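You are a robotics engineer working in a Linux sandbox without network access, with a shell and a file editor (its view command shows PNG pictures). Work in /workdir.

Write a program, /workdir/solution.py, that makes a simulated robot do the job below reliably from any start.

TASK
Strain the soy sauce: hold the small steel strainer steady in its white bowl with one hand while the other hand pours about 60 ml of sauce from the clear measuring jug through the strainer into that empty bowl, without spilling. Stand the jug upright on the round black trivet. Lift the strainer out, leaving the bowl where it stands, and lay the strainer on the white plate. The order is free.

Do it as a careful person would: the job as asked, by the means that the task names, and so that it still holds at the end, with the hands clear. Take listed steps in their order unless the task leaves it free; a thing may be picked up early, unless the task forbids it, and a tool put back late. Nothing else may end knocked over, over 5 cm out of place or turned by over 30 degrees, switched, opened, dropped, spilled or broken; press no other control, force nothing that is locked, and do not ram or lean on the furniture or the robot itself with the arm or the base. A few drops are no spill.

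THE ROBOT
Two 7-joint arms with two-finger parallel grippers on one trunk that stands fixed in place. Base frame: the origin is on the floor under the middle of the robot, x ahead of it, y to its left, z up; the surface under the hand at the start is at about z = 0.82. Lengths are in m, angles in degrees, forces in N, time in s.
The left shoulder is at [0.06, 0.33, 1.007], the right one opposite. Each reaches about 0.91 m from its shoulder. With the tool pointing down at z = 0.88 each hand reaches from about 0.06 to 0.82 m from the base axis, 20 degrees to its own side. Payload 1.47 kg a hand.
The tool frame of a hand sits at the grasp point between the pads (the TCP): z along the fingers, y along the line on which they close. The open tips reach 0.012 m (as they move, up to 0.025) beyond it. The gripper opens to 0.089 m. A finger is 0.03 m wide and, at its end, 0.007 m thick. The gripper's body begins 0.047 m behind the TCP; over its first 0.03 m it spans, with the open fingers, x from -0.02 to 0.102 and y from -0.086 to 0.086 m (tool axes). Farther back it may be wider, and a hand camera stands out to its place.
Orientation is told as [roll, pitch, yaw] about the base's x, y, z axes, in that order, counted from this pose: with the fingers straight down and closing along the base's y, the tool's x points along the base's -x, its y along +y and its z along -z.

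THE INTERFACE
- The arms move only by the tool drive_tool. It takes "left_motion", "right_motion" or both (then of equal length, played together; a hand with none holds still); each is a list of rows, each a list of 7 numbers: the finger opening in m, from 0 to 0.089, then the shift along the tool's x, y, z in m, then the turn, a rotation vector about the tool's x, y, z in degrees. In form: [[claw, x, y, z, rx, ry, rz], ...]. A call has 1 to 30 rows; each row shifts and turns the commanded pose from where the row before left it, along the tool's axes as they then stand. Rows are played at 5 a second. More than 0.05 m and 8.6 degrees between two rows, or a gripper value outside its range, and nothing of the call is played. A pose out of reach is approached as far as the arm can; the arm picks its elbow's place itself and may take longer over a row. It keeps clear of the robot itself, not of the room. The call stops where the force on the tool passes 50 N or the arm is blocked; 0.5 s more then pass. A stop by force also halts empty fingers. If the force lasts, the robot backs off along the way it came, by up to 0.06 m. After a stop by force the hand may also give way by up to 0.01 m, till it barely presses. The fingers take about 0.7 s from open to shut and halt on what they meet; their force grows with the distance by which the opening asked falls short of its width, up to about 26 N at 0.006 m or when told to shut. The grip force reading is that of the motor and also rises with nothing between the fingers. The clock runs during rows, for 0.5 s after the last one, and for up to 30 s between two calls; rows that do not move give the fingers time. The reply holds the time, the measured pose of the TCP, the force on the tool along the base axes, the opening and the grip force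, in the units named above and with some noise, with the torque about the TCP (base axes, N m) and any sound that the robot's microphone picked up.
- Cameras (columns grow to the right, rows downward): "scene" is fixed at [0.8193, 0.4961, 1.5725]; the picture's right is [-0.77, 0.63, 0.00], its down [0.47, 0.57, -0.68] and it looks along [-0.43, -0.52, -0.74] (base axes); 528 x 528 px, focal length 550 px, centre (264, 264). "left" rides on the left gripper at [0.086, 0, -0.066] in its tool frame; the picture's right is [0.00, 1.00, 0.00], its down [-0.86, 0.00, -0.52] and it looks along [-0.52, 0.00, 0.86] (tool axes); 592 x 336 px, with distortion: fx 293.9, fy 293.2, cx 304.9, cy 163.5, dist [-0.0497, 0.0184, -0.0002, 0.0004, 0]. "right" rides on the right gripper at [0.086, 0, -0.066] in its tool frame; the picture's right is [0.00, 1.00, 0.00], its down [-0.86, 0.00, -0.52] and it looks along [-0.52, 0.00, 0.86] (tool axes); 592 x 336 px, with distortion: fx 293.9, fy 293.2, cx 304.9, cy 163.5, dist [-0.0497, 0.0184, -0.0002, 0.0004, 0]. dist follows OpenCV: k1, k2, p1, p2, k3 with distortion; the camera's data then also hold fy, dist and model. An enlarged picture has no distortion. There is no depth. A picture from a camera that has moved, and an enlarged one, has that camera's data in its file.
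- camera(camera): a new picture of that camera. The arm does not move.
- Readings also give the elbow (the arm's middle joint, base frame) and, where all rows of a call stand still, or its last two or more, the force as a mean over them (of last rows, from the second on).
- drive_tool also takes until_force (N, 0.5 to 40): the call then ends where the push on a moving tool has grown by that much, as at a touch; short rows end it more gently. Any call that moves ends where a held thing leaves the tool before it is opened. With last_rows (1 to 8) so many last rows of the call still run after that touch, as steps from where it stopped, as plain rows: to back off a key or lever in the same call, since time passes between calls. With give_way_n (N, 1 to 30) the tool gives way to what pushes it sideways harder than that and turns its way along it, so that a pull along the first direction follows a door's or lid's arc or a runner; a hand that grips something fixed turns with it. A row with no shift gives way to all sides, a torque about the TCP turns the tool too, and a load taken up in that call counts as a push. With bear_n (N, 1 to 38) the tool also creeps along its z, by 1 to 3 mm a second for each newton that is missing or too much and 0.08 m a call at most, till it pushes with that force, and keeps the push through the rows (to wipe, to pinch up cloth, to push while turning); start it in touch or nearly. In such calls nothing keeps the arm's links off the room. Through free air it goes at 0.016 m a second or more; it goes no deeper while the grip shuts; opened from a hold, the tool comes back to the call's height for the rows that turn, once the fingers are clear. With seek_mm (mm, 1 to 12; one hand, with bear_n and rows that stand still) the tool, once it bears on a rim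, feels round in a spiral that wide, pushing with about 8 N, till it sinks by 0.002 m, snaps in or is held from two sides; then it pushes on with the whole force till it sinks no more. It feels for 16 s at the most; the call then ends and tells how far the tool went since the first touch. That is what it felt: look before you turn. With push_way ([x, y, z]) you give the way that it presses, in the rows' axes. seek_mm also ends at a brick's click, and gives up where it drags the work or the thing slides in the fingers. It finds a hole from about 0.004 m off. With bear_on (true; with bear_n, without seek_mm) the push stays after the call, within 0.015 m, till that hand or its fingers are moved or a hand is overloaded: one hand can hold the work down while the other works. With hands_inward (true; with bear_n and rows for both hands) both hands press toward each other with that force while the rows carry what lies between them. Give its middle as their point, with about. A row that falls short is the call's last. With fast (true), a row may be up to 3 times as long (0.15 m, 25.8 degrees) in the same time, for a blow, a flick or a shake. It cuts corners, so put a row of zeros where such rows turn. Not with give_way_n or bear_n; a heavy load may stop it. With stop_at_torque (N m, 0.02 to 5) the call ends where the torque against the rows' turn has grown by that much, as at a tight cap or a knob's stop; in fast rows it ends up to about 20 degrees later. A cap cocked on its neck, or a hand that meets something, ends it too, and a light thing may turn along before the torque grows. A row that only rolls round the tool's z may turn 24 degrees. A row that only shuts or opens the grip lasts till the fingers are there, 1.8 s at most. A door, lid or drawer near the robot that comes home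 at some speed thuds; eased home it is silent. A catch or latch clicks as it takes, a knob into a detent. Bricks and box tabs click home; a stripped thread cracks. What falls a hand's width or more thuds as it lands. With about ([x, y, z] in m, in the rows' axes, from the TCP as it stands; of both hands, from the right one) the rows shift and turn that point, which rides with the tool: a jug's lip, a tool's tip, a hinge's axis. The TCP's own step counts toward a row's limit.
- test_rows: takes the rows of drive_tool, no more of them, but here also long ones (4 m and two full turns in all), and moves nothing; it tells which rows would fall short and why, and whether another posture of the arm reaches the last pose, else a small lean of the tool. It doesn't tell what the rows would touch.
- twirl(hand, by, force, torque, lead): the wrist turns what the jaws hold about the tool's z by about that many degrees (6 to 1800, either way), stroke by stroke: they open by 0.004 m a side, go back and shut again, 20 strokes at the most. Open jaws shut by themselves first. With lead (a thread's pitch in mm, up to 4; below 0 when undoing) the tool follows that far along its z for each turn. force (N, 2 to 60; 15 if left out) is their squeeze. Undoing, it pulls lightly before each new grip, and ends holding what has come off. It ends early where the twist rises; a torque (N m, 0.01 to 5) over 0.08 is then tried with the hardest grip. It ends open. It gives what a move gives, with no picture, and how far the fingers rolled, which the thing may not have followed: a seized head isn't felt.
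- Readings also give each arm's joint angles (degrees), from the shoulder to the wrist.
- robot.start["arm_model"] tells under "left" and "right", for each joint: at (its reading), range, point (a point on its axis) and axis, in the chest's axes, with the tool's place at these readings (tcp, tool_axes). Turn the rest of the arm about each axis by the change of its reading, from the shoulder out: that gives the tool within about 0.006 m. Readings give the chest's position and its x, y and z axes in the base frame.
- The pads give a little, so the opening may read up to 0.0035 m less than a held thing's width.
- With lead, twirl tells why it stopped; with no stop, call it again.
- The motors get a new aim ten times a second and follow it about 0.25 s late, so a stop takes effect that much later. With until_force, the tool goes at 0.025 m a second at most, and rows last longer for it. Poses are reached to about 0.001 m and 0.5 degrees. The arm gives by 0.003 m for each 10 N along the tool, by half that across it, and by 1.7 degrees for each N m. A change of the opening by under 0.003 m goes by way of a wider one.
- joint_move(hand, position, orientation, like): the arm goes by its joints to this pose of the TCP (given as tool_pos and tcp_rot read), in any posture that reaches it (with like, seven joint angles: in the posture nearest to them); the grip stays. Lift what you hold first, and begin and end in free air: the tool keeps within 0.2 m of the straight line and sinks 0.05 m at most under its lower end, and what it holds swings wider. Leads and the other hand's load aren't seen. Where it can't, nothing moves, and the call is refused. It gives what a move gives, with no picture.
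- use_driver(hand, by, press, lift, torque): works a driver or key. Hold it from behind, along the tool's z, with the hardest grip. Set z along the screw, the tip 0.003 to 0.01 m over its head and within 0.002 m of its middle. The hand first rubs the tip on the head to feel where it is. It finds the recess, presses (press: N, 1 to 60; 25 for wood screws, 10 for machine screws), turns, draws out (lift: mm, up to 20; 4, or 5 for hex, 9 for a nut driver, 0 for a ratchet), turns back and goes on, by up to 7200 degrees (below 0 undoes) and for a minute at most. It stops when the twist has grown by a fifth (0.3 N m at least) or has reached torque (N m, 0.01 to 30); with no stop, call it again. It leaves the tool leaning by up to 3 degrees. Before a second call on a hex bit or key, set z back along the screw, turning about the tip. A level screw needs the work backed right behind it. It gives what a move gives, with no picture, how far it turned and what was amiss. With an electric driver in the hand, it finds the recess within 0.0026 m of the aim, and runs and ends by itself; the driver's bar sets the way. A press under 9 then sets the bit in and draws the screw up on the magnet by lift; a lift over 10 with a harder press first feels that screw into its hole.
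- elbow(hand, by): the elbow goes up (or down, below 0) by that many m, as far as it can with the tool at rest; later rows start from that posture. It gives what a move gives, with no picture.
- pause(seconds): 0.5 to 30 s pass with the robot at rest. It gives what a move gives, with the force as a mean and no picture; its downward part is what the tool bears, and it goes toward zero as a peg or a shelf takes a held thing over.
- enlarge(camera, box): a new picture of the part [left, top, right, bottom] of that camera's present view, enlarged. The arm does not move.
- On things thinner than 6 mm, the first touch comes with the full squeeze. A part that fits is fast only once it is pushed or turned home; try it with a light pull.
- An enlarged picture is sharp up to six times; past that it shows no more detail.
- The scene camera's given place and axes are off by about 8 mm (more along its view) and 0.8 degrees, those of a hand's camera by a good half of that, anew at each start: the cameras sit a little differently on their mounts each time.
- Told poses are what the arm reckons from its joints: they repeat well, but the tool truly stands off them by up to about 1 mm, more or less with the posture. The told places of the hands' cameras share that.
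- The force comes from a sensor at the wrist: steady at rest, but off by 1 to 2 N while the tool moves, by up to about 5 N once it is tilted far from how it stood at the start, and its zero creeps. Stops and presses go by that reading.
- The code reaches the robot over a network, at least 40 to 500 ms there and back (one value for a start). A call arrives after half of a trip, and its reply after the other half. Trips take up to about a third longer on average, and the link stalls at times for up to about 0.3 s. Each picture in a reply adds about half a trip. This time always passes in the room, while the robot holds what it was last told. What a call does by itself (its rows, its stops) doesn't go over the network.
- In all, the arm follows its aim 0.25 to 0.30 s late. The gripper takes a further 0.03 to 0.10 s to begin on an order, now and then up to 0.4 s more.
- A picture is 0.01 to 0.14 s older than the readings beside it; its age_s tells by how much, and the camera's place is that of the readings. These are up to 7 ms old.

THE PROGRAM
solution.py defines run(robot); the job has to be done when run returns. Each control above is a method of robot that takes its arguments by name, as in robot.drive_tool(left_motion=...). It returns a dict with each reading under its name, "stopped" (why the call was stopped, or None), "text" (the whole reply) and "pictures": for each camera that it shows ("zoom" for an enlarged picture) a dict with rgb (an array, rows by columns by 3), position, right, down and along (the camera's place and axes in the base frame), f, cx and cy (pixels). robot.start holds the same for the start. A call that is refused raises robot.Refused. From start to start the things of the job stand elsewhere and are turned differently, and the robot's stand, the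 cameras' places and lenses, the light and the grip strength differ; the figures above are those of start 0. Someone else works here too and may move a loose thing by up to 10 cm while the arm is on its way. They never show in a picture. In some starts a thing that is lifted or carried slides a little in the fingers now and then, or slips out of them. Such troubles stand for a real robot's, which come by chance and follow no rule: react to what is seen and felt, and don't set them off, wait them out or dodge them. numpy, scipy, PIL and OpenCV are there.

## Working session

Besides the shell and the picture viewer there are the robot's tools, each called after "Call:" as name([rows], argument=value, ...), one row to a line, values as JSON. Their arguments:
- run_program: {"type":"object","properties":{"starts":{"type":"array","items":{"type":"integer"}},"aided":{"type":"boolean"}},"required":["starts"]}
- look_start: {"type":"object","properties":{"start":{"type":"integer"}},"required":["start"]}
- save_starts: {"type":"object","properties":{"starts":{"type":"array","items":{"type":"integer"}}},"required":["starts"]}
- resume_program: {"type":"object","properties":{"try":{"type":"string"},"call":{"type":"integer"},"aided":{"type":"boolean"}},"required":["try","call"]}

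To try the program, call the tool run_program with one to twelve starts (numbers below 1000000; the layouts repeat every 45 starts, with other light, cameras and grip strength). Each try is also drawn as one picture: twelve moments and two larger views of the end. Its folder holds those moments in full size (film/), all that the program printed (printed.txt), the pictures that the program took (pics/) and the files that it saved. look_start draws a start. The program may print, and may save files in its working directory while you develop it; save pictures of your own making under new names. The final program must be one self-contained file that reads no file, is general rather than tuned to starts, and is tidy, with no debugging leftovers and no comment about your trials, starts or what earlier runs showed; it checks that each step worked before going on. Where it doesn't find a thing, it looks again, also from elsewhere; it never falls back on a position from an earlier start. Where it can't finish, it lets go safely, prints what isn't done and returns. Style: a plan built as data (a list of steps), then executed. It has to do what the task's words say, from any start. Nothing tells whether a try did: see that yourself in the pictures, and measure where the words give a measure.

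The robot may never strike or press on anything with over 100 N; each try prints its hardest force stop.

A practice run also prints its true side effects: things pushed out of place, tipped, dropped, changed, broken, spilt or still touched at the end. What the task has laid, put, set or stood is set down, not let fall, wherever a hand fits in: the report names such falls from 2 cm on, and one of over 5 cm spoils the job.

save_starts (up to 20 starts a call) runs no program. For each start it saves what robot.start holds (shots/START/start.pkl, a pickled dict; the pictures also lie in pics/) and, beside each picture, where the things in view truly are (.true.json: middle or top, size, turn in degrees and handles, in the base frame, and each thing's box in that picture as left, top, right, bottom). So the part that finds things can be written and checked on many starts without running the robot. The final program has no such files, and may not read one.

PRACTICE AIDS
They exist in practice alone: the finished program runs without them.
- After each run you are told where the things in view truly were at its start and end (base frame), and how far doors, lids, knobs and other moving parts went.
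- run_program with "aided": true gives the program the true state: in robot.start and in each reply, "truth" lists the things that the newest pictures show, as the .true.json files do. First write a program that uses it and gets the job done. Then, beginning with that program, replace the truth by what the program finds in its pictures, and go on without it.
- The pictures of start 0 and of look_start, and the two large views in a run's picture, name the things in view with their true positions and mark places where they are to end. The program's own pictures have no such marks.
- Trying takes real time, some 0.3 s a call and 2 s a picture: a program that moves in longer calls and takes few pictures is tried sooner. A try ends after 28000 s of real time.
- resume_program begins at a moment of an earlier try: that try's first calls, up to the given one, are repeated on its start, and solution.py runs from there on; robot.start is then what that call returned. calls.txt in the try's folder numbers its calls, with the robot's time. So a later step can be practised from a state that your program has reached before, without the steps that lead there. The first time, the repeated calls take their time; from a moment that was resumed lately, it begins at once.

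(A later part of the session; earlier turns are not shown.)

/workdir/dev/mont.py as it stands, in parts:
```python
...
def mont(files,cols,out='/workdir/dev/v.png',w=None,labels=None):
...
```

```bash
cd /workdir; cat dev/e4.py; cat dev/common.py dev/rect.py dev/circ.py dev/mont.py
```

```text
def run(robot):
    b=C(robot)
    T=truth_of(robot.start); ax,yaw=jug_of(T)
    Bw=np.array(T['small bowl']['centre']); S=T['steel strainer']; sy=S['yaw']+180; K=np.array([*S['centre'][:2],0.872])+0.0487*hd(sy)
    b.move('right',[0.35,-0.3,1.15])
    spot=np.array([0.45,0.17,0.82]); psi=70; y1=psi+90
    d=wrap(y1-yaw)
    # camera side azimuth, unwrapped from 180
    a0=min([yaw+180*k for k in range(-3,6)],key=lambda a:abs(a+d/2-340))
    G=lambda ax,yaw: ax+0.087*hd(yaw)+[0,0,0.122]
    p0=b.pose('left')[0]; b.claw['left']=0.055
    b.curve('left',lambda u:(p0+(G(ax,yaw)+[0,0,0.1]-p0)*u,frame(180+(a0-180)*u,90)),max(12,int(abs(a0-180)/5)),'preC')
    b.move('left',G(ax,yaw),v=0.02); b.grip('left',0)
    b.move('left',G(ax,yaw)+[0,0,0.003])
    b.curve('left',lambda u:(G(ax+(spot-ax)*u,yaw)+[0,0,0.003],frame(a0,90)),20,'drag')
    b.curve('left',lambda u:(G(spot,yaw+d*u)+[0,0,0.003],frame(a0+d*u,90)),max(8,int(abs(d)/5)),'turn')
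    b.move('left',G(spot,y1)); b.grip('left',0.055); b.move('left',G(spot,y1)+[0,0,0.14])
    ax,yaw=jug_of(b.tell('measuring jug')); psi=yaw-90
    R=frame(psi,12); P=ax+0.0935*hd(yaw)+[0,0,0.092]-0.012*R[:,2]
    b.grip('left',0.03)
    b.jmove('left',P-0.06*R[:,2]+[0,0,0.14],R,[64,15,-2,130,-47,101,155])
    b.move('left',P-0.06*R[:,2],v=0.03,tag='preB'); b.shot('left','preB')
    b.move('left',P,v=0.01,tag='B'); b.shot('left','B'); b.weigh('left'); b.grip('left',0); b.shot('left','Bgrip'); b.tell('measuring jug')
    Jr=np.c_[hd(yaw),hd(yaw+90),Z]
    pj,Rj=Jr.T@(P-ax),Jr.T@R
    b.move('left',P+[0,0,0.04],v=0.01,smooth=True,tag='lift'); b.weigh('left'); b.tell('measuring jug'); b.shot('left','Blift'); zoom_at(b,'scene','Blift_s',ax+[0,0,0.1],0.16)
    LIP=np.array([-0.073,0,0.145])
    def tool(lip,yaw,th):
        Jr=np.c_[hd(yaw),hd(yaw+90),Z]@rot([0,1,0],-th); return lip+Jr@(pj-LIP),Jr@Rj
    lip0=ax+[0,0,0.04]+Jr@LIP; yp=80
    lip1=K+0.07*hd(yp)+[0,0,0.135]
    b.curve('left',lambda u:tool(lip0+(lip1-lip0)*u,yaw+(yp-yaw)*u,0),30,'carry'); b.tell('measuring jug')
    # right hand
    Rs=frame(sy,30); Ps=K-0.118*hd(sy)-0.010*Rs[:,2]
    b.grip('right',0.05)
    b.jmove('right',Ps-0.05*Rs[:,2]+[0,0,0.1]+[0,-0.15,0],Rs,[48,21,-10,117,-115,28,138])
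    b.move('right',Ps-0.05*Rs[:,2]+[0,-0.0,0.03],tag='preS'); b.shot('right','preS')
    b.move('right',Ps,v=0.01,tag='S'); b.weigh('right'); b.grip('right',0); b.weigh('right'); b.shot('right','Sgrip'); b.tell('steel strainer','small bowl')
    lip2=K+0.012*hd(yp)+[0,0,0.024]
    def lipat(th):
        u=min(1,th/60); return lip1+(lip2-lip1)*np.array([1-(1-u)**2,1-(1-u)**2,u**1.6])
    b.curve('left',lambda u:tool(lipat(60*u),yp,60*u),30,'tilt'); b.weigh('left'); b.tell('measuring jug')
    box=[215,0,395,102]
    b.shot('right','p60',box); b.shot('left','p60l'); b.shot('right','p60w')
    for th in range(62,72):
        b.follow('left',[tool(lip2,yp,th-0.5),tool(lip2,yp,th)],'th%d'%th); b.shot('right','p%da'%th,box); b.weigh('left',2); b.shot('right','p%d'%th,box)
    b.tell('measuring jug'); b.shot('left','p71l'); zoom_at(b,'scene','p71s',K,0.2)
    b.curve('left',lambda u:tool(lip2,yp,71-11*u),6,'back'); b.weigh('left',5); b.shot('right','pend',box)
    b.curve('left',lambda u:tool(lipat(60*(1-u)),yp,60*(1-u)),25,'untilt')
    Tv=np.array(T['trivet']['top']); y3=110; lip3=Tv+np.c_[hd(y3),hd(y3+90),Z]@LIP
    b.curve('left',lambda u:tool(lip1+(lip3+[0,0,0.02]-lip1)*u,yp+(y3-yp)*u,0),20,'totrivet')
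    b.move('left',tool(lip3-[0,0,0.005],y3,0)[0],v=0.003,until_force=3,tag='set'); b.tell('measuring jug')
    b.grip('left',0.03); p,R=b.pose('left'); b.move('left',p-0.06*R[:,2],v=0.015); b.move('left',p-0.06*R[:,2]+[0,0,0.16]); b.tell('measuring jug'); zoom_at(b,'scene','jugend',Tv+[0,0,0.06],0.1)
    b.move('right',Ps+[0,0,0.055],v=0.005,smooth=True,tag='slift'); b.shot('right','slift'); b.weigh('right'); b.tell('steel strainer','small bowl'); zoom_at(b,'scene','slift_s',K,0.12)
    Pl=np.array(T['side plate']['centre']); a3=-60
    K3=Pl+0.035*hd(a3); K3[2]=0.873
    K1=K+[0,0,0.055]
    def st(K,a): R=frame(a,30); return K-0.118*hd(a)-0.010*R[:,2],R
    b.curve('right',lambda u:st(K1+(K3+[0,0,0.04]-K1)*u,sy+(a3-sy)*u),25,'toplate'); b.tell('steel strainer')
    b.move('right',st(K3-[0,0,0.004],a3)[0],v=0.003,until_force=1.5,tag='lay'); b.tell('steel strainer')
    b.grip('right',0.05); p,R=b.pose('right'); b.move('right',p-0.04*R[:,2]+[0,0,0.1]); b.tell('steel strainer'); zoom_at(b,'scene','bowlend',Bw,0.08)
import json,pickle,numpy as np
def truth(s):
    T={}
    for c in ['scene','left','right']:
        for t in json.load(open(f'/workdir/shots/{s}/pics/000_{c}.true.json'))['things']:
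            T.setdefault(t['name'],t)
    return T
def start(s): return pickle.load(open(f'/workdir/shots/{s}/start.pkl','rb'))
import sys; sys.path.insert(0,'/workdir/dev')
from lib0 import *
from common import *
def rectify(pic,o,u,v,ur,vr,res=0.0002,grid=0.01,gain=True):
    us=np.arange(ur[0],ur[1],res); vs=np.arange(vr[1],vr[0],-res)
    U,V=np.meshgrid(us,vs); P=np.asarray(o)+U[...,None]*np.asarray(u)+V[...,None]*np.asarray(v)
    m=project(pic,P).astype(np.float32)
    im=cv2.remap(np.ascontiguousarray(pic['rgb'][:,:,::-1]),m[...,0],m[...,1],cv2.INTER_CUBIC)
    if gain:
        lo,hi=np.percentile(im[im>0],[3,98]); im=np.clip((im-lo)*255/(hi-lo),0,255).astype(np.uint8)
    if grid:
        ov=im.copy()
        for a in np.arange(np.ceil(ur[0]/grid),ur[1]/grid):
            x=int(round((a*grid-ur[0])/res)); cv2.line(ov,(x,0),(x,im.shape[0]),(0,255,255),1); cv2.putText(im,'%d'%round(a*grid*1000),(x+2,10),0,0.35,(0,0,255))
        for a in np.arange(np.ceil(vr[0]/grid),vr[1]/grid):
            y=int(round((vr[1]-a*grid)/res)); cv2.line(ov,(0,y),(im.shape[1],y),(0,255,255),1); cv2.putText(im,'%d'%round(a*grid*1000),(2,y-2),0,0.35,(0,0,255))
        im=cv2.addWeighted(im,0.75,ov,0.25,0)
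    return im
def L(f): return pickle.load(open('/workdir/runs/'+f+'.pkl','rb'))['pic']
from rect import *
from scipy.optimize import least_squares
from scipy.ndimage import map_coordinates, gaussian_filter
def gray(pic,s=0.8): return gaussian_filter(pic['rgb'].astype(float).mean(2),s)
def back(pic,uv,z):
    d=pic['along']+np.outer((uv[:,0]-pic['cx'])/pic['f'],pic['right'])+np.outer((uv[:,1]-pic['cy'])/pic['f'],pic['down'])
    return pic['position']+d*((z-pic['position'][2])/d[:,2])[:,None]
def edges(pic,c,r,ang,sign,span=12,kind='edge',g=None):
    g=gray(pic) if g is None else g
    a=np.radians(ang); D=np.c_[np.cos(a),np.sin(a),0*a]
    u=project(pic,c+r*D); t=project(pic,c+r*np.c_[np.cos(a+.001),np.sin(a+.001),0*a])-u; n=np.c_[t[:,1],-t[:,0]]; n/=np.linalg.norm(n,axis=1)[:,None]
    n*=np.sign(((project(pic,c+1.01*r*D)-u)*n).sum(1))[:,None]
    s=np.arange(-span,span+.01,0.25); P=u[:,None]+s[None,:,None]*n[:,None]
    v=map_coordinates(g,[P[...,1]-.5,P[...,0]-.5],order=1)
    e=sign*np.gradient(v,axis=1) if kind=='edge' else sign*(v-0.5*(np.roll(v,14,1)+np.roll(v,-14,1)))*(abs(s)<span-3.5)
    k=e.argmax(1); return P[np.arange(len(a)),k]
def fitc(pic,uv,x0,free):
    def res(v):
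        x=np.array(x0,float); x[free]=v; P=back(pic,uv,x[2]); return (np.hypot(P[:,0]-x[0],P[:,1]-x[1])-x[3])*1000
    s=least_squares(res,np.array(x0)[free],loss='cauchy',f_scale=0.2,x_scale=0.001); x=np.array(x0,float); x[free]=s.x
    return x,np.median(abs(s.fun))
def show(pic,sets):
    im=cv2.resize(np.ascontiguousarray(pic['rgb'][:,:,::-1]),None,fx=1,fy=1)
    for uv in sets:
        for u in uv: cv2.circle(im,(int(u[0]),int(u[1])),1,(0,255,0),-1)
    return im
def fit(pic,x0,free,ang,sign,kind='edge',spans=(40,20,8,5)):
    x=np.array(x0,float)
    for sp in spans:
        uv=edges(pic,x[:3],x[3],ang,sign,sp,kind); x,e=fitc(pic,uv,x,free)
    return x,e,uv
import sys,cv2,numpy as np
def mont(files,cols,out='/workdir/dev/v.png',w=None,labels=None):
    ims=[cv2.imread(f) if isinstance(f,str) else f for f in files]
    w=w or 592
    ims=[cv2.resize(i,(w,int(i.shape[0]*w/i.shape[1])),interpolation=cv2.INTER_AREA) if i.shape[1]!=w else i.copy() for i in ims]
    for k,(i,f) in enumerate(zip(ims,files)):
        t=labels[k] if labels else (f.split('/')[-1][:-4] if isinstance(f,str) else '')
        cv2.putText(i,t,(3,14),0,0.5,(0,255,255),1)
    rows=[]
    for r in range(0,len(ims),cols):
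        h=max(i.shape[0] for i in ims[r:r+cols]); row=np.zeros((h,w*cols,3),np.uint8)
        for c,i in enumerate(ims[r:r+cols]): row[:i.shape[0],c*w:(c+1)*w]=i
        rows.append(row)
    cv2.imwrite(out,np.vstack(rows))
if __name__=='__main__':
    d=sys.argv[1]; mont([f'/workdir/runs/{d}/{n}.png' for n in sys.argv[4:]],int(sys.argv[2]),w=int(sys.argv[3]))
```

```bash
cd /workdir; cat shots/0/pics/000_scene.true.json | head -c 6000; echo; ls runs/007_start0 runs/007_start0/pics runs/009_start0; cat runs/007_start0/printed.txt | cut -c1-260
```

```text
{"time_s": 0.0, "things": [{"name": "steel strainer", "centre": [0.637, 0.037, 0.851], "size": [0.203, 0.081, 0.046], "yaw": -173.0, "tilt": 0, "foot_top_z": [0.828, 0.874], "box": [97, 312, 207, 404]}, {"name": "measuring jug", "centre": [0.382, 0.18, 0.892], "size": [0.173, 0.12, 0.145], "yaw": -76.0, "tilt": 0, "foot_top_z": [0.82, 0.965], "handles": [[0.401, 0.102, 0.9]], "box": [297, 259, 409, 374]}, {"name": "small bowl", "centre": [0.686, 0.037, 0.845], "size": [0.102, 0.102, 0.042], "yaw": 91.0, "tilt": 0, "foot_top_z": [0.824, 0.866], "box": [90, 344, 162, 412]}, {"name": "trivet", "top": [0.66, 0.243, 0.838], "size": [0.122, 0.122], "yaw": -90.0}, {"name": "side plate", "centre": [0.315, -0.181, 0.83], "size": [0.2, 0.197, 0.02], "yaw": -19.0, "tilt": 0, "foot_top_z": [0.82, 0.84], "box": [185, 172, 286, 238]}, {"name": "chopping board", "centre": [0.678, -0.033, 0.822], "size": [0.31, 0.183, 0.004], "yaw": 91.0, "tilt": 0, "foot_top_z": [0.82, 0.824], "box": [16, 273, 218, 464]}]}
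runs/007_start0:
B.pkl
B.png
Bgrip.pkl
Bgrip.png
Blift.pkl
Blift.png
Blift_s.pkl
Blift_s.png
Blift_s_w.pkl
Blift_s_w.png
Sgrip.pkl
Sgrip.png
bowlend.pkl
bowlend.png
bowlend_w.pkl
bowlend_w.png
calls.txt
film
film.png
jugend.pkl
jugend.png
jugend_w.pkl
jugend_w.png
p60.pkl
p60.png
p60l.pkl
p60l.png
p60w.pkl
p60w.png
p62.pkl
p62.png
p62a.pkl
p62a.png
p63.pkl
p63.png
p63a.pkl
p63a.png
p64.pkl
p64.png
p64a.pkl
p64a.png
p65.pkl
p65.png
p65a.pkl
p65a.png
p66.pkl
p66.png
p66a.pkl
p66a.png
p67.pkl
p67.png
p67a.pkl
p67a.png
p68.pkl
p68.png
p68a.pkl
p68a.png
p69.pkl
p69.png
p69a.pkl
p69a.png
p70.pkl
p70.png
p70a.pkl
p70a.png
p71.pkl
p71.png
p71a.pkl
p71a.png
p71l.pkl
p71l.png
p71s.pkl
p71s.png
p71s_w.pkl
p71s_w.png
pend.pkl
pend.png
pics
preB.pkl
preB.png
preS.pkl
preS.png
printed.txt
slift.pkl
slift.png
slift_s.pkl
slift_s.png
slift_s_w.pkl
slift_s_w.png
solution.py

runs/007_start0/pics:
000_left.json
000_left.png
000_right.json
000_right.png
000_scene.json
000_scene.png
016_scene.json
016_scene.png
021_left.json
021_left.png
023_left.json
023_left.png
029_left.json
029_left.png
030_scene.json
030_scene.png
036_scene.json
036_scene.png
037_left.json
037_left.png
038_scene.json
038_scene.png
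039_zoom.json
039_zoom.png
042_scene.json
042_scene.png
047_right.json
047_right.png
059_right.json
059_right.png
060_scene.json
060_scene.png
066_scene.json
066_scene.png
067_zoom.json
067_zoom.png
068_left.json
068_left.png
069_right.json
069_right.png
071_zoom.json
071_zoom.png
075_zoom.json
075_zoom.png
077_zoom.json
077_zoom.png
080_zoom.json
080_zoom.png
083_zoom.json
083_zoom.png
086_zoom.json
086_zoom.png
088_zoom.json
088_zoom.png
092_zoom.json
092_zoom.png
094_zoom.json
094_zoom.png
098_zoom.json
098_zoom.png
100_zoom.json
100_zoom.png
103_zoom.json
103_zoom.png
105_zoom.json
105_zoom.png
109_zoom.json
109_zoom.png
111_zoom.json
111_zoom.png
114_zoom.json
114_zoom.png
117_zoom.json
117_zoom.png
120_zoom.json
120_zoom.png
122_zoom.json
122_zoom.png
126_zoom.json
126_zoom.png
127_scene.json
127_scene.png
128_left.json
128_left.png
129_scene.json
129_scene.png
130_zoom.json
130_zoom.png
138_zoom.json
138_zoom.png
143_scene.json
143_scene.png
147_scene.json
147_scene.png
148_scene.json
148_scene.png
149_zoom.json
149_zoom.png
151_right.json
151_right.png
155_scene.json
155_scene.png
156_scene.json
156_scene.png
157_zoom.json
157_zoom.png
159_scene.json
159_scene.png
161_scene.json
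161_scene.png
164_scene.json
164_scene.png
165_scene.json
165_scene.png
166_zoom.json
166_zoom.png

runs/009_start0:
bowlend.pkl
bowlend.png
bowlend_w.pkl
bowlend_w.png
calls.txt
d0.pkl
d0.png
d1.pkl
d1.png
d2.pkl
d2.png
film
film.png
grip.pkl
grip.png
lay11.pkl
lay11.png
lay3.pkl
lay3.png
lay7.pkl
lay7.png
overplate.pkl
overplate.png
pics
plateend.pkl
plateend.png
plateend_w.pkl
plateend_w.png
printed.txt
solution.py
u1.pkl
u1.png
u2.pkl
u2.png
u3.pkl
u3.png
us.pkl
us.png
us2.pkl
us2.png
us2_w.pkl
us2_w.png
us_w.pkl
us_w.png
 right t 1.9 [ 0.35 -0.3   1.15] err [-0.5 -0.5 -0.7] [0.1 0.  0. ] [35.3, -35.9, -18.1, 116.5, -10.5, 97.8, -161.0] [0.3, -0.2, 0.2] [0.04, 0.03, 0.01] 0.0889
preC left t 14.6 [0.4   0.109 1.042] err [-0.4  0.1 -0.4] [-0.   0.1 -0. ] [14.2, -15.0, 16.6, 119.5, 4.5, 75.0, 133.1] [0.0, -0.1, 0.0] [0.01, 0.0, 0.01] 0.055
 left t 16.5 [0.4   0.109 0.942] err [-0.1  0.1 -0.8] [0.  0.2 0. ] [14.1, -11.0, 18.2, 132.5, 4.1, 58.2, 133.7] [0.1, -0.2, -0.1] [0.03, 0.0, 0.0] 0.055
grip left 0 0.0218 25.9 [0.1, -0.2, 0.0] [-0.01, 0.02, 0.0]
 left t 18.7 [0.4   0.109 0.945] err [-0.9 -0.3 -1.3] [-0.1  0.2 -0. ] [14.1, -11.3, 18.1, 132.4, 4.3, 58.5, 133.6] [-0.1, 0.7, -2.1] [-0.11, 0.02, 0.01] 0.0218
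drag left t 23.6 [0.471 0.086 0.945] err [-0.4 -0.7 -0.2] [-0.1  0.1 -0.2] [13.0, 3.0, 18.1, 117.4, -1.0, 59.8, 135.4] [-0.7, 0.2, -1.0] [0.03, 0.06, 0.06] 0.0218
turn left t 29.1 [0.368 0.2   0.945] err [-0.3 -0.3 -0.1] [ 0.1 -0.1  0. ] [24.9, -25.3, -1.7, 145.0, -1.0, 60.2, 3.9] [0.6, 0.2, -1.9] [0.03, 0.02, 0.04] 0.0218
 left t 30.1 [0.368 0.2   0.942] err [-0.  -0.4  0.2] [ 0.1  0.1 -0.1] [24.9, -25.0, -1.8, 145.2, -1.0, 59.8, 3.7] [-0.9, 0.9, 0.7] [-0.08, -0.05, 0.04] 0.0218
grip left 0.055 0.0542 0.1 [0.2, 0.0, 0.0] [0.01, 0.03, 0.0]
 left t 32.9 [0.368 0.2   1.082] err [ 0.2 -0.4 -0.5] [ 0.1 -0.  -0.1] [24.4, -27.8, -1.1, 124.5, -0.6, 83.4, 3.4] [0.0, 0.2, -0.4] [-0.04, -0.01, 0.0] 0.0542
  truth {'name': 'measuring jug', 'centre': [0.437, 0.175, 0.892], 'size': [0.173, 0.12, 0.145], 'yaw': 161.0, 'tilt': 0, 'foot_top_z': [0.82, 0.965], 'handles': [[0.361, 0.202, 0.9]]}
grip left 0.03 0.0296 0.0 [0.1, 0.1, -0.1] [-0.02, 0.02, 0.0]
jmove left t 38.0 [ 68.   8.   0. 113. -48. 121. 140.] 0.0001 [66.7, 8.5, 1.7, 113.3, -48.4, 121.7, 139.7] None [ 0.3 -0.1 -0.2]
preB left t 39.7 [0.338 0.134 0.927] err [ 0.2  0.1 -0.3] [ 0.2 -0.1  0.2] [64.9, 22.0, 1.8, 118.6, -44.0, 108.0, 153.8] [1.4, 3.3, -1.4] [0.1, -0.02, 0.06] 0.0296
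B left t 41.9 [0.358 0.19  0.914] err [0.3 0.1 0. ] [ 0.1 -0.1  0.1] [61.1, 17.4, -0.4, 128.2, -48.0, 101.4, 154.5] [1.2, 3.3, -1.8] [0.13, -0.03, 0.03] 0.0296
  weigh left [[1.3, 3.2, -1.8], [1.4, 3.3, -1.5], [1.4, 3.4, -1.6]] [[0.15, -0.04, 0.04], [0.1, -0.02, 0.06], [0.11, -0.02, 0.04]] [-0.  -0.2 -0.1]
grip left 0 0.0105 26.0 [1.6, 3.3, 0.7] [-0.05, -0.53, 0.01]
  truth {'name': 'measuring jug', 'centre': [0.438, 0.175, 0.893], 'size': [0.173, 0.12, 0.145], 'yaw': 161.0, 'tilt': 0, 'foot_top_z': [0.82, 0.966], 'handles': [[0.362, 0.201, 0.9]]}
lift left t 51.1 [0.358 0.19  0.954] err [-0.  -0.2  0.1] [0.2 0.5 0.1] [61.3, 12.0, -0.1, 127.9, -48.5, 105.4, 149.9] [1.5, 3.3, -4.9] [0.18, 0.27, 0.06] 0.0109
  weigh left [[1.4, 3.6, -4.8], [1.2, 3.5, -4.7], [1.4, 3.5, -4.8]] [[0.17, 0.27, 0.03], [0.15, 0.27, 0.02], [0.16, 0.27, 0.04]] [-0.1 -0.  -0.6]
  truth {'name': 'measuring jug', 'centre': [0.436, 0.174, 0.918], 'size': [0.173, 0.12, 0.145], 'yaw': 160.0, 'tilt': 2, 'foot_top_z': [0.842, 0.993], 'handles': [[0.361, 0.201, 0.928]]}
carry left t 65.7 [0.715 0.278 0.956] err [-0.1 -0.2 -0.4] [ 0.  -0.2  0.1] [54.5, 97.3, -96.0, 118.5, -11.0, -75.7, 102.2] [1.9, 4.6, -7.0] [0.06, -0.49, -0.7] 0.0101
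  truth {'name': 'measuring jug', 'centre': [0.714, 0.197, 0.922], 'size': [0.173, 0.12, 0.145], 'yaw': 80.0, 'tilt': 3, 'foot_top_z': [0.844, 1.0], 'handles': [[0.727, 0.276, 0.932]]}
grip right 0.05 0.0499 0.0 [0.2, 0.1, -0.1] [-0.01, 0.03, 0.0]
jmove right t 73.6 [  41.  -16.  -17.  143. -112.   19.  118.] 0.0001 [40.7, -15.9, -16.7, 142.7, -112.3, 18.9, 118.2] None [ 0.1 -0.5 -0.4]
preS right t 75.3 [0.517 0.022 0.932] err [ 0.5  0.5 -0.1] [-0.1 -0.   0. ] [49.9, 8.1, -5.6, 127.9, -105.4, 32.5, 129.6] [0.9, 1.1, 1.3] [-0.2, 0.19, -0.13] 0.0499
S right t 78.1 [0.56  0.027 0.877] err [0.4 0.1 0.2] [-0.1 -0.   0.2] [47.0, 20.5, -6.0, 119.7, -115.0, 31.1, 139.1] [0.4, 0.6, 1.6] [-0.17, 0.2, -0.09] 0.0499
  weigh right [[0.6, 1.1, 1.6], [0.7, 1.2, 1.6], [0.6, 1.0, 1.8]] [[-0.21, 0.2, -0.14], [-0.21, 0.21, -0.15], [-0.2, 0.22, -0.14]] [0.4 0.  0.4]
grip right 0 0.0293 25.8 [0.4, 0.9, 2.0] [-0.19, 0.22, -0.13]
  weigh right [[0.4, 0.7, 2.0], [0.6, 0.8, 1.8], [0.5, 0.6, 1.9]] [[-0.17, 0.22, -0.1], [-0.18, 0.22, -0.11], [-0.16, 0.22, -0.07]] [0.5 0.  0.4]
  truth {'name': 'steel strainer', 'centre': [0.637, 0.037, 0.851], 'size': [0.203, 0.081, 0.046], 'yaw': -173.0, 'tilt': 0, 'foot_top_z': [0.828, 0.874]}
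  truth {'name': 'small bowl', 'centre': [0.686, 0.037, 0.845], 'size': [0.102, 0.102, 0.042], 'yaw': 91.0, 'tilt': 0, 'foot_top_z': [0.824, 0.866]}
tilt left t 98.8 [0.698 0.182 1.015] err [-0.5  0.1 -0.4] [-0.3  0.  -0.1] [68.8, 45.2, -58.6, 126.8, 16.1, -48.5, -30.9] [2.1, 5.3, -7.0] [-0.06, -0.48, -0.77] 0.0101
  weigh left [[2.1, 5.2, -6.9], [2.1, 5.2, -6.9], [2.2, 5.2, -6.7]] [[-0.06, -0.47, -0.76], [-0.05, -0.47, -0.75], [-0.06, -0.44, -0.75]] [-0.4  0.2 -0.4]
  truth {'name': 'measuring jug', 'centre': [0.709, 0.169, 0.928], 'size': [0.173, 0.12, 0.145], 'yaw': 81.0, 'tilt': 62, 'foot_top_z': [0.817, 1.04], 'handles': [[0.713, 0.2, 1.003]]}
th62 left t 106.2 [0.697 0.178 1.019] err [ 0.2  0.3 -0.5] [ 0.1  0.  -0. ] [70.4, 45.9, -59.8, 126.6, 17.1, -47.6, -32.9] [1.8, 5.2, -6.8] [-0.06, -0.44, -0.74] 0.0101
  weigh left [[2.1, 5.3, -6.8], [2.1, 5.4, -6.8]] [[-0.06, -0.45, -0.77], [-0.06, -0.46, -0.78]] [ 0.3  0.3 -0.3]
th63 left t 111.3 [0.697 0.176 1.021] err [ 0.3  0.3 -0.1] [-0.   0.1 -0.1] [71.1, 46.0, -60.4, 126.5, 17.3, -47.0, -33.7] [1.8, 5.2, -6.9] [-0.07, -0.47, -0.74] 0.0101
  weigh left [[2.0, 5.2, -7.0], [2.1, 5.2, -6.9]] [[-0.06, -0.49, -0.75], [-0.07, -0.47, -0.75]] [ 0.2  0.3 -0.5]
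th64 left t 116.4 [0.696 0.173 1.024] err [-0.1  0.  -0.8] [-0.2 -0.1 -0.2] [71.7, 46.4, -60.8, 126.4, 17.8, -47.1, -34.4] [2.4, 5.3, -7.2] [-0.05, -0.5, -0.77] 0.0101
  weigh left [[2.1, 5.3, -7.0], [2.1, 5.3, -7.0]] [[-0.06, -0.47, -0.76], [-0.06, -0.48, -0.77]] [-0.   0.  -0.8]
th65 left t 121.4 [0.696 0.171 1.026] err [-0.3  0.6 -0.9] [-0.1  0.1 -0.2] [72.4, 46.6, -61.4, 126.4, 18.0, -46.7, -35.3] [2.2, 5.5, -6.7] [-0.07, -0.44, -0.79] 0.0101
  weigh left [[1.9, 5.2, -6.8], [1.9, 5.1, -7.0]] [[-0.07, -0.46, -0.75], [-0.07, -0.49, -0.75]] [-0.2  0.2 -0.8]
th66 left t 126.4 [0.696 0.169 1.028] err [-0.2  0.5 -0.3] [-0.1 -0.1 -0.2] [73.2, 47.1, -62.0, 126.3, 18.6, -46.4, -36.2] [2.1, 5.4, -6.8] [-0.07, -0.47, -0.78] 0.0101
  weigh left [[2.1, 5.2, -7.0], [2.0, 5.2, -7.0]] [[-0.07, -0.49, -0.74], [-0.07, -0.49, -0.75]] [-0.1  0.3 -0.5]
th67 left t 131.6 [0.695 0.167 1.03 ] err [-0.1  0.5 -0.4] [ 0.1  0.1 -0.1] [74.0, 47.3, -62.6, 126.2, 19.0, -45.8, -37.1] [2.0, 5.3, -7.0] [-0.06, -0.49, -0.76] 0.0101
  weigh left [[2.1, 5.2, -6.9], [2.2, 5.3, -6.8]] [[-0.06, -0.49, -0.75], [-0.07, -0.46, -0.77]] [-0.   0.5 -0.6]
th68 left t 136.7 [0.695 0.164 1.031] err [-0.2  0.5 -1.1] [ 0.2  0.1 -0.1] [74.7, 47.8, -63.1, 126.1, 19.4, -45.4, -38.0] [2.1, 5.3, -6.9] [-0.07, -0.5, -0.77] 0.0101
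  weigh left [[2.2, 5.2, -6.8], [2.1, 5.3, -6.7]] [[-0.07, -0.49, -0.75], [-0.07, -0.5, -0.76]] [-0.1  0.6 -1.1]
th69 left t 141.8 [0.694 0.162 1.033] err [ 0.3  0.4 -0.9] [ 0.   0.3 -0. ] [75.3, 47.9, -63.7, 126.0, 19.6, -44.7, -38.7] [2.1, 5.2, -6.8] [-0.08, -0.5, -0.75] 0.0101
  weigh left [[2.2, 5.1, -6.7], [2.1, 5.2, -6.7]] [[-0.08, -0.5, -0.74], [-0.07, -0.5, -0.76]] [ 0.2  0.4 -1.1]
th70 left t 146.8 [0.694 0.16  1.035] err [-0.1  0.2 -1.3] [-0.1 -0.1 -0.1] [75.9, 48.8, -64.1, 125.8, 20.5, -44.9, -39.2] [2.1, 5.3, -6.5] [-0.07, -0.48, -0.77] 0.0101
  weigh left [[2.0, 5.4, -6.4], [2.1, 5.2, -6.2]] [[-0.06, -0.48, -0.77], [-0.06, -0.45, -0.74]] [-0.1  0.3 -1.3]
th71 left t 151.9 [0.694 0.157 1.037] err [-0.2  0.8 -1.1] [-0.  0.  0.] [76.6, 49.0, -64.7, 125.7, 20.8, -44.3, -40.1] [2.0, 5.3, -6.4] [-0.07, -0.49, -0.76] 0.0101
  weigh left [[2.1, 5.3, -6.4], [2.1, 5.2, -6.5]] [[-0.07, -0.5, -0.76], [-0.07, -0.51, -0.75]] [-0.1  0.7 -1.2]
  truth {'name': 'measuring jug', 'centre': [0.708, 0.161, 0.949], 'size': [0.173, 0.12, 0.145], 'yaw': 82.0, 'tilt': 73, 'foot_top_z': [0.845, 1.053], 'handles': [[0.71, 0.178, 1.028]]}
back left t 158.9 [0.698 0.182 1.015] err [-0.4  0.3 -1. ] [ 0.2  0.2 -0. ] [68.9, 45.1, -58.5, 126.8, 16.3, -48.1, -31.7] [2.2, 5.1, -5.2] [-0.07, -0.54, -0.76] 0.0101
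  weigh left [[2.2, 4.8, -4.6], [2.1, 4.9, -4.6], [2.1, 4.7, -4.6], [1.9, 4.8, -4.7], [2.1, 4.9, -4.5]] [[-0.07, -0.53, -0.73], [-0.06, -0.53, -0.75], [-0.06, -0.52, -0.72], [-0.07, -0.54, -0.73], [-0.07, -0.52, -0.74]] [-0.5  0.3 -1. ]
untilt left t 173.4 [0.715 0.278 0.956] err [-0.9  0.2 -1.5] [ 0.1 -0.1 -0. ] [25.5, 37.9, -31.2, 124.1, -15.3, -60.2, 24.1] [1.8, 4.7, -6.1] [0.0, -0.46, -0.7] 0.0101
totrivet left t 178.1 [0.617 0.327 0.952] err [-0.8  0.6 -1.4] [ 0.   0.  -0.2] [49.9, 31.3, -35.0, 142.2, 37.9, -58.5, 7.1] [1.4, 4.9, -5.6] [0.21, -0.27, -0.58] 0.0101
STOPPED left stopped in row 4 (left hand): the force on the tool changed by as much as was asked; the commanded pose now lies on the row's line, as far along as the tool got
set left t 179.5 [0.617 0.327 0.927] err [-0.9  0.8 19.8] [-0.2 -0.5 -0.2] [49.2, 32.3, -34.5, 142.2, 37.4, -59.5, 8.5] [1.5, 4.9, -5.1] [0.12, -0.38, -0.62] 0.0101
  resync
  truth {'name': 'measuring jug', 'centre': [0.657, 0.257, 0.914], 'size': [0.173, 0.12, 0.145], 'yaw': 112.0, 'tilt': 4, 'foot_top_z': [0.835, 0.993], 'handles': [[0.628, 0.332, 0.924]]}
grip left 0.03 0.0304 0.0 [1.5, 5.0, -2.9] [-0.02, -0.35, -0.6]
 left t 182.7 [0.561 0.308 0.959] err [-0.2 -0.4  0.9] [ 0.3  0.4 -0.1] [56.3, 24.1, -33.1, 151.3, 45.1, -63.2, 3.4] [1.4, 4.9, -3.3] [0.02, -0.42, -0.59] 0.0304
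 left t 184.5 [0.561 0.308 1.119] err [ 2.1 -1.4  0.9] [ 0.3  0.4 -0.1] [62.6, -6.0, -32.4, 139.9, 66.8, -55.9, -43.5] [1.5, 4.8, -3.2] [0.01, -0.4, -0.58] 0.0304
  truth {'name': 'measuring jug', 'centre': [0.655, 0.259, 0.91], 'size': [0.173, 0.12, 0.145], 'yaw': 105.0, 'tilt': 0, 'foot_top_z': [0.838, 0.983], 'handles': [[0.634, 0.337, 0.918]]}
STOPPED right stopped in row 15 (right hand): the held thing left the tool; the commanded pose is now the measured one
slift right t 189.0 [0.56  0.027 0.932] err [-0.1 -0.3 -9. ] [-0.1 -0.1  0.1] [46.4, 14.9, -6.0, 120.4, -108.1, 29.3, 130.1] [0.3, 1.2, 1.8] [-0.2, 0.21, -0.16] 0.0
  resync
  weigh right [[0.1, 1.2, 1.4], [0.2, 1.1, 1.5], [0.1, 1.0, 1.9]] [[-0.2, 0.16, -0.16], [-0.19, 0.18, -0.15], [-0.2, 0.22, -0.14]] [ 0.   0.2 -0.1]
  truth {'name': 'steel strainer', 'centre': [0.634, 0.034, 0.851], 'size': [0.203, 0.081, 0.046], 'yaw': -174.0, 'tilt': 0, 'foot_top_z': [0.828, 0.874]}
  truth {'name': 'small bowl', 'centre': [0.686, 0.037, 0.845], 'size': [0.102, 0.102, 0.042], 'yaw': 92.0, 'tilt': 0, 'foot_top_z': [0.824, 0.866]}
toplate right t 200.8 [ 0.269 -0.102  0.918] err [ 0.5  0.  -0.7] [-0.2  0.3  0.2] [64.8, 6.5, 12.0, 129.9, -37.4, 94.9, 152.0] [0.9, 0.3, 1.7] [0.09, 0.15, -0.14] 0.0
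  truth {'name': 'steel strainer', 'centre': [0.634, 0.034, 0.851], 'size': [0.203, 0.081, 0.046], 'yaw': -174.0, 'tilt': 0, 'foot_top_z': [0.828, 0.874]}
lay right t 204.8 [ 0.269 -0.102  0.874] err [ 1.1 -0.9 -0.6] [-0.3  0.3  0.1] [64.3, 12.0, 11.7, 131.1, -38.6, 90.0, 156.3] [0.6, 0.2, 1.9] [0.14, 0.13, -0.11] 0.0
  truth {'name': 'steel strainer', 'centre': [0.634, 0.034, 0.851], 'size': [0.203, 0.081, 0.046], 'yaw': -174.0, 'tilt': 0, 'foot_top_z': [0.828, 0.874]}
grip right 0.05 0.0503 0.1 [0.8, 0.0, 1.6] [0.11, 0.14, -0.13]
 right t 208.0 [ 0.252 -0.072  0.994] err [ 0.4 -1.2 -0.1] [-0.1  0.3  0.2] [66.2, 3.6, 14.7, 119.9, -35.3, 106.9, 146.8] [1.4, 0.4, 1.8] [0.1, 0.18, -0.21] 0.0503
  truth {'name': 'steel strainer', 'centre': [0.634, 0.034, 0.851], 'size': [0.203, 0.081, 0.046], 'yaw': -174.0, 'tilt': 0, 'foot_top_z': [0.828, 0.874]}
```

```bash
cd /workdir/dev; python3 -c "
from mont import *
mont([f'/workdir/shots/{s}/pics/000_scene.png' for s in range(0,12)],4,w=440,labels=[str(s) for s in range(12)])
"
```

```text
(no output)
```

View /workdir/dev/v.png

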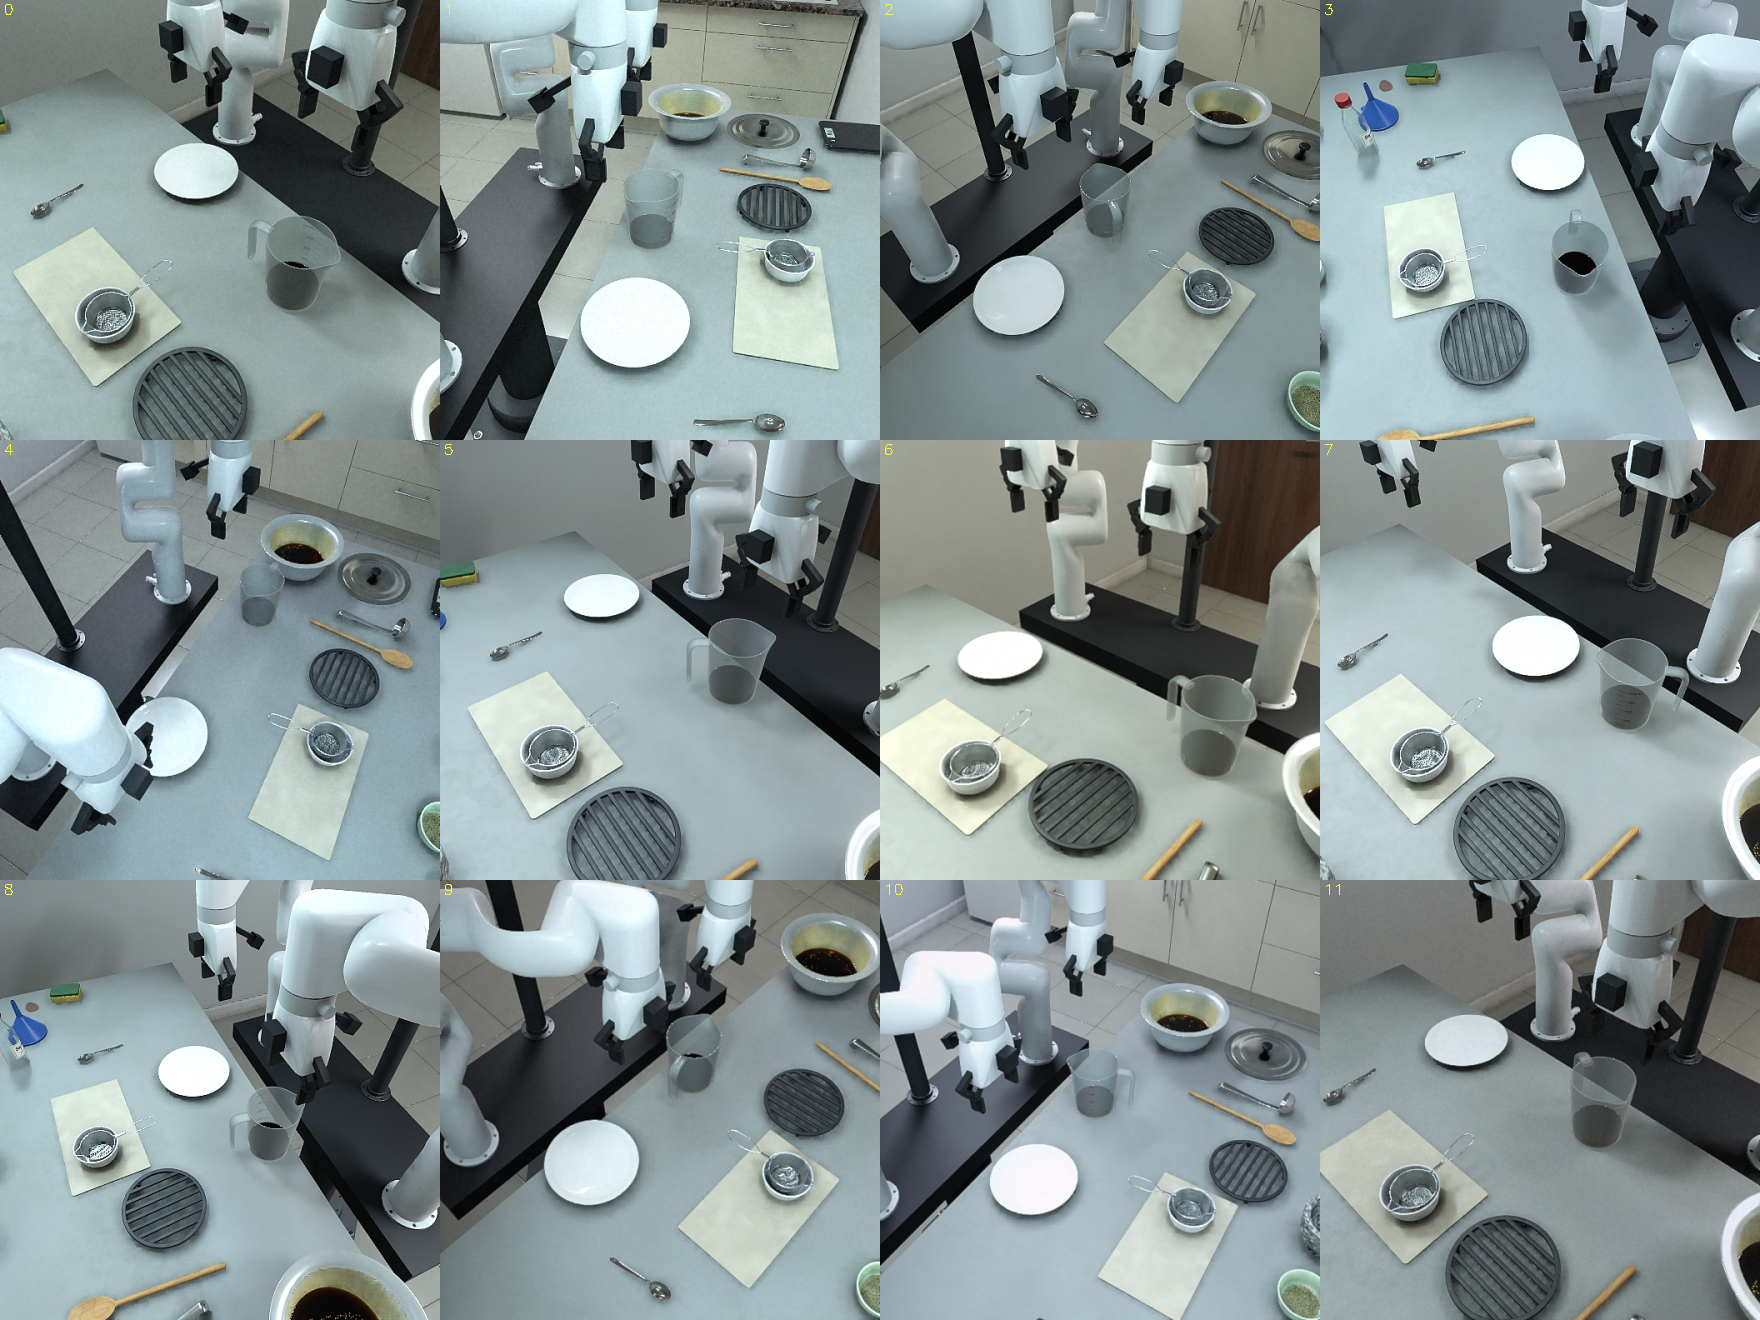

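```bash
cd /workdir/dev; ls ../runs/004_start0 ../runs/005_start7 ../runs/006_start5 | tr '\n' ' '; python3 -c "
from mont import *
R='/workdir/runs/'
mont([R+'004_start0/jug_top_w.png',R+'004_start0/jug_top.png',R+'005_start7/r_top.png',R+'006_start5/c_pre.png',R+'007_start0/preB.png',R+'007_start0/Blift.png',R+'007_start0/preS.png',R+'007_start0/Sgrip.png',R+'007_start0/p60w.png',R+'007_start0/p60l.png',R+'007_start0/p71.png',R+'007_start0/pend.png'],3)
"; cat e1.py e2.py
```

```text
../runs/004_start0: calls.txt film film.png jug_side.pkl jug_side.png jug_side_z.pkl jug_side_z.png jug_top.pkl jug_top.png jug_top_z.pkl jug_top_z.png pics printed.txt scene.pkl scene.png solution.py str_side.pkl str_side.png str_side_z.pkl str_side_z.png str_top.pkl str_top.png str_top_z.pkl str_top_z.png  ../runs/005_start7: calls.txt film film.png l_side.pkl l_side.png l_side_w.pkl l_side_w.png pics printed.txt r_side.pkl r_side.png r_side_w.pkl r_side_w.png r_top.pkl r_top.png r_top_w.pkl r_top_w.png s_jug.pkl s_jug.png s_jug_w.pkl s_jug_w.png s_plate.pkl s_plate.png s_plate_w.pkl s_plate_w.png s_str.pkl s_str.png s_str_w.pkl s_str_w.png scene.pkl scene.png solution.py  ../runs/006_start5: c_grip.pkl c_grip.png c_lift.pkl c_lift.png c_lift_s.pkl c_lift_s.png c_lift_s_w.pkl c_lift_s_w.png c_pre.pkl c_pre.png calls.txt f13.pkl f13.png f35.pkl f35.png film film.png g13.pkl g13.png g13_w.pkl g13_w.png g35.pkl g35.png g35_w.pkl g35_w.png pics printed.txt solution.py def run(robot):
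    b=B(robot); print(robot.start['truth'])
    T=truth_of(robot.start)
    J=np.array(T['measuring jug']['centre']); Bw=np.array(T['small bowl']['centre'])
    r=b.move('left',[0.36,0.2,1.18]); print(r['text']); print(list(r.keys()),list(r['pictures']))
    # jug from straight above
    p,R=b.look_pose(np.array([J[0],J[1],1.2]),J,np.array([0,1.,0])); b.move('left',p,R)
    b.shot('left','jug_top'); b.shot('left','jug_top_z',[165,23,445,303])
    # strainer from above
    b.move('right',[0.5,-0.1,1.1])
    p,R=b.look_pose(np.array([Bw[0]-0.05,Bw[1],1.08]),Bw+[-0.05,0,0],np.array([0,1.,0])); b.move('right',p,R)
    b.shot('right','str_top'); b.shot('right','str_top_z',[145,3,465,333])
    # strainer from the side
    p,R=b.look_pose(np.array([Bw[0]-0.05,Bw[1]-0.25,0.98]),Bw+[-0.05,0,0.01],np.array([-1,0.,0])); b.move('right',p+[0,0,0.1],R); b.move('right',p,R)
    b.shot('right','str_side'); b.shot('right','str_side_z',[165,83,445,243])
    b.move('right',[0.45,-0.25,1.1],rpy([0,0,0]))
    # jug from the side (from +x)
    b.move('left',[0.5,0.25,1.15],rpy([0,0,0]))
    p,R=b.look_pose(np.array([J[0]+0.27,J[1]+0.07,1.02]),J+[0,0,0.0],np.array([0,1.,0])); b.move('left',p+[0,0,0.15],R); b.move('left',p,R)
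    b.shot('left','jug_side'); b.shot('left','jug_side_z',[175,53,435,273])
    b.shot('scene','scene'); 
    print(robot.test_rows(left_motion=[[0.089,0,0,-0.9,0,0,0]])['text'])
def run(robot):
    b=B(robot)
    T=truth_of(robot.start)
    J=np.array(T['measuring jug']['centre']); Bw=np.array(T['small bowl']['centre']); S=np.array(T['steel strainer']['centre'])
    zoom_at(b,'scene','s_jug',J,0.115)
    zoom_at(b,'scene','s_str',S,0.11)
    zoom_at(b,'scene','s_plate',T['side plate']['centre'],0.12)
    # strainer from the side
    b.move('right',[0.5,-0.2,1.1],rpy([0,0,60]))
    p,R=b.look_pose(np.array([S[0]-0.03,S[1]-0.27,0.92]),S+[0,0,-0.04],np.array([-1,0.,0])); b.move('right',p+[0,0,0.1],R); b.move('right',p,R)
    zoom_at(b,'right','r_side',S,0.065)
    b.move('right',p+[0,0,0.15],R)
    b.move('right',[Bw[0]-0.13,Bw[1],0.98],rpy([0,-10,20]))
    zoom_at(b,'right','r_top',S,0.1)
    b.move('right',[0.45,-0.25,1.1],rpy([0,0,0]))
    # jug from the side
    y=np.radians(T['measuring jug']['yaw']); d=np.array([-np.sin(y),np.cos(y),0])
    if d[0]>0: d=-d
    p,R=b.look_pose(J+0.25*d+[0,0,0.06],J+[0,0,-0.03],np.cross([0,0,1.],-d)); b.move('left',p+[0,0,0.15],R); b.move('left',p,R)
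    zoom_at(b,'left','l_side',J,0.09)
    b.shot('scene','scene')[ WARN:0@0.010] global loadsave.cpp:275 findDecoder imread_('/workdir/runs/004_start0/jug_top_w.png'): can't open/read file: check file path/integrity
Traceback (most recent call last):
  File "<string>", line 4, in <module>
    mont([R+'004_start0/jug_top_w.png',R+'004_start0/jug_top.png',R+'005_start7/r_top.png',R+'006_start5/c_pre.png',R+'007_start0/preB.png',R+'007_start0/Blift.png',R+'007_start0/preS.png',R+'007_start0/Sgrip.png',R+'007_start0/p60w.png',R+'007_start0/p60l.png',R+'007_start0/p71.png',R+'007_start0/pend.png'],3)
    ~~~~^^^^^^^^^^^^^^^^^^^^^^^^^^^^^^^^^^^^^^^^^^^^^^^^^^^^^^^^^^^^^^^^^^^^^^^^^^^^^^^^^^^^^^^^^^^^^^^^^^^^^^^^^^^^^^^^^^^^^^^^^^^^^^^^^^^^^^^^^^^^^^^^^^^^^^^^^^^^^^^^^^^^^^^^^^^^^^^^^^^^^^^^^^^^^^^^^^^^^^^^^^^^^^^^^^^^^^^^^^^^^^^^^^^^^^^^^^^^^^^^^^^^^^^^^^^^^^^^^^^^^^^^^^^^^^^^^^^^^^^^^^^^^^^^^^^^^^^^^^^^^^^^
  File "/workdir/dev/mont.py", line 5, in mont
    ims=[cv2.resize(i,(w,int(i.shape[0]*w/i.shape[1])),interpolation=cv2.INTER_AREA) if i.shape[1]!=w else i.copy() for i in ims]
                                                                                        ^^^^^^^
AttributeError: 'NoneType' object has no attribute 'shape'
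```

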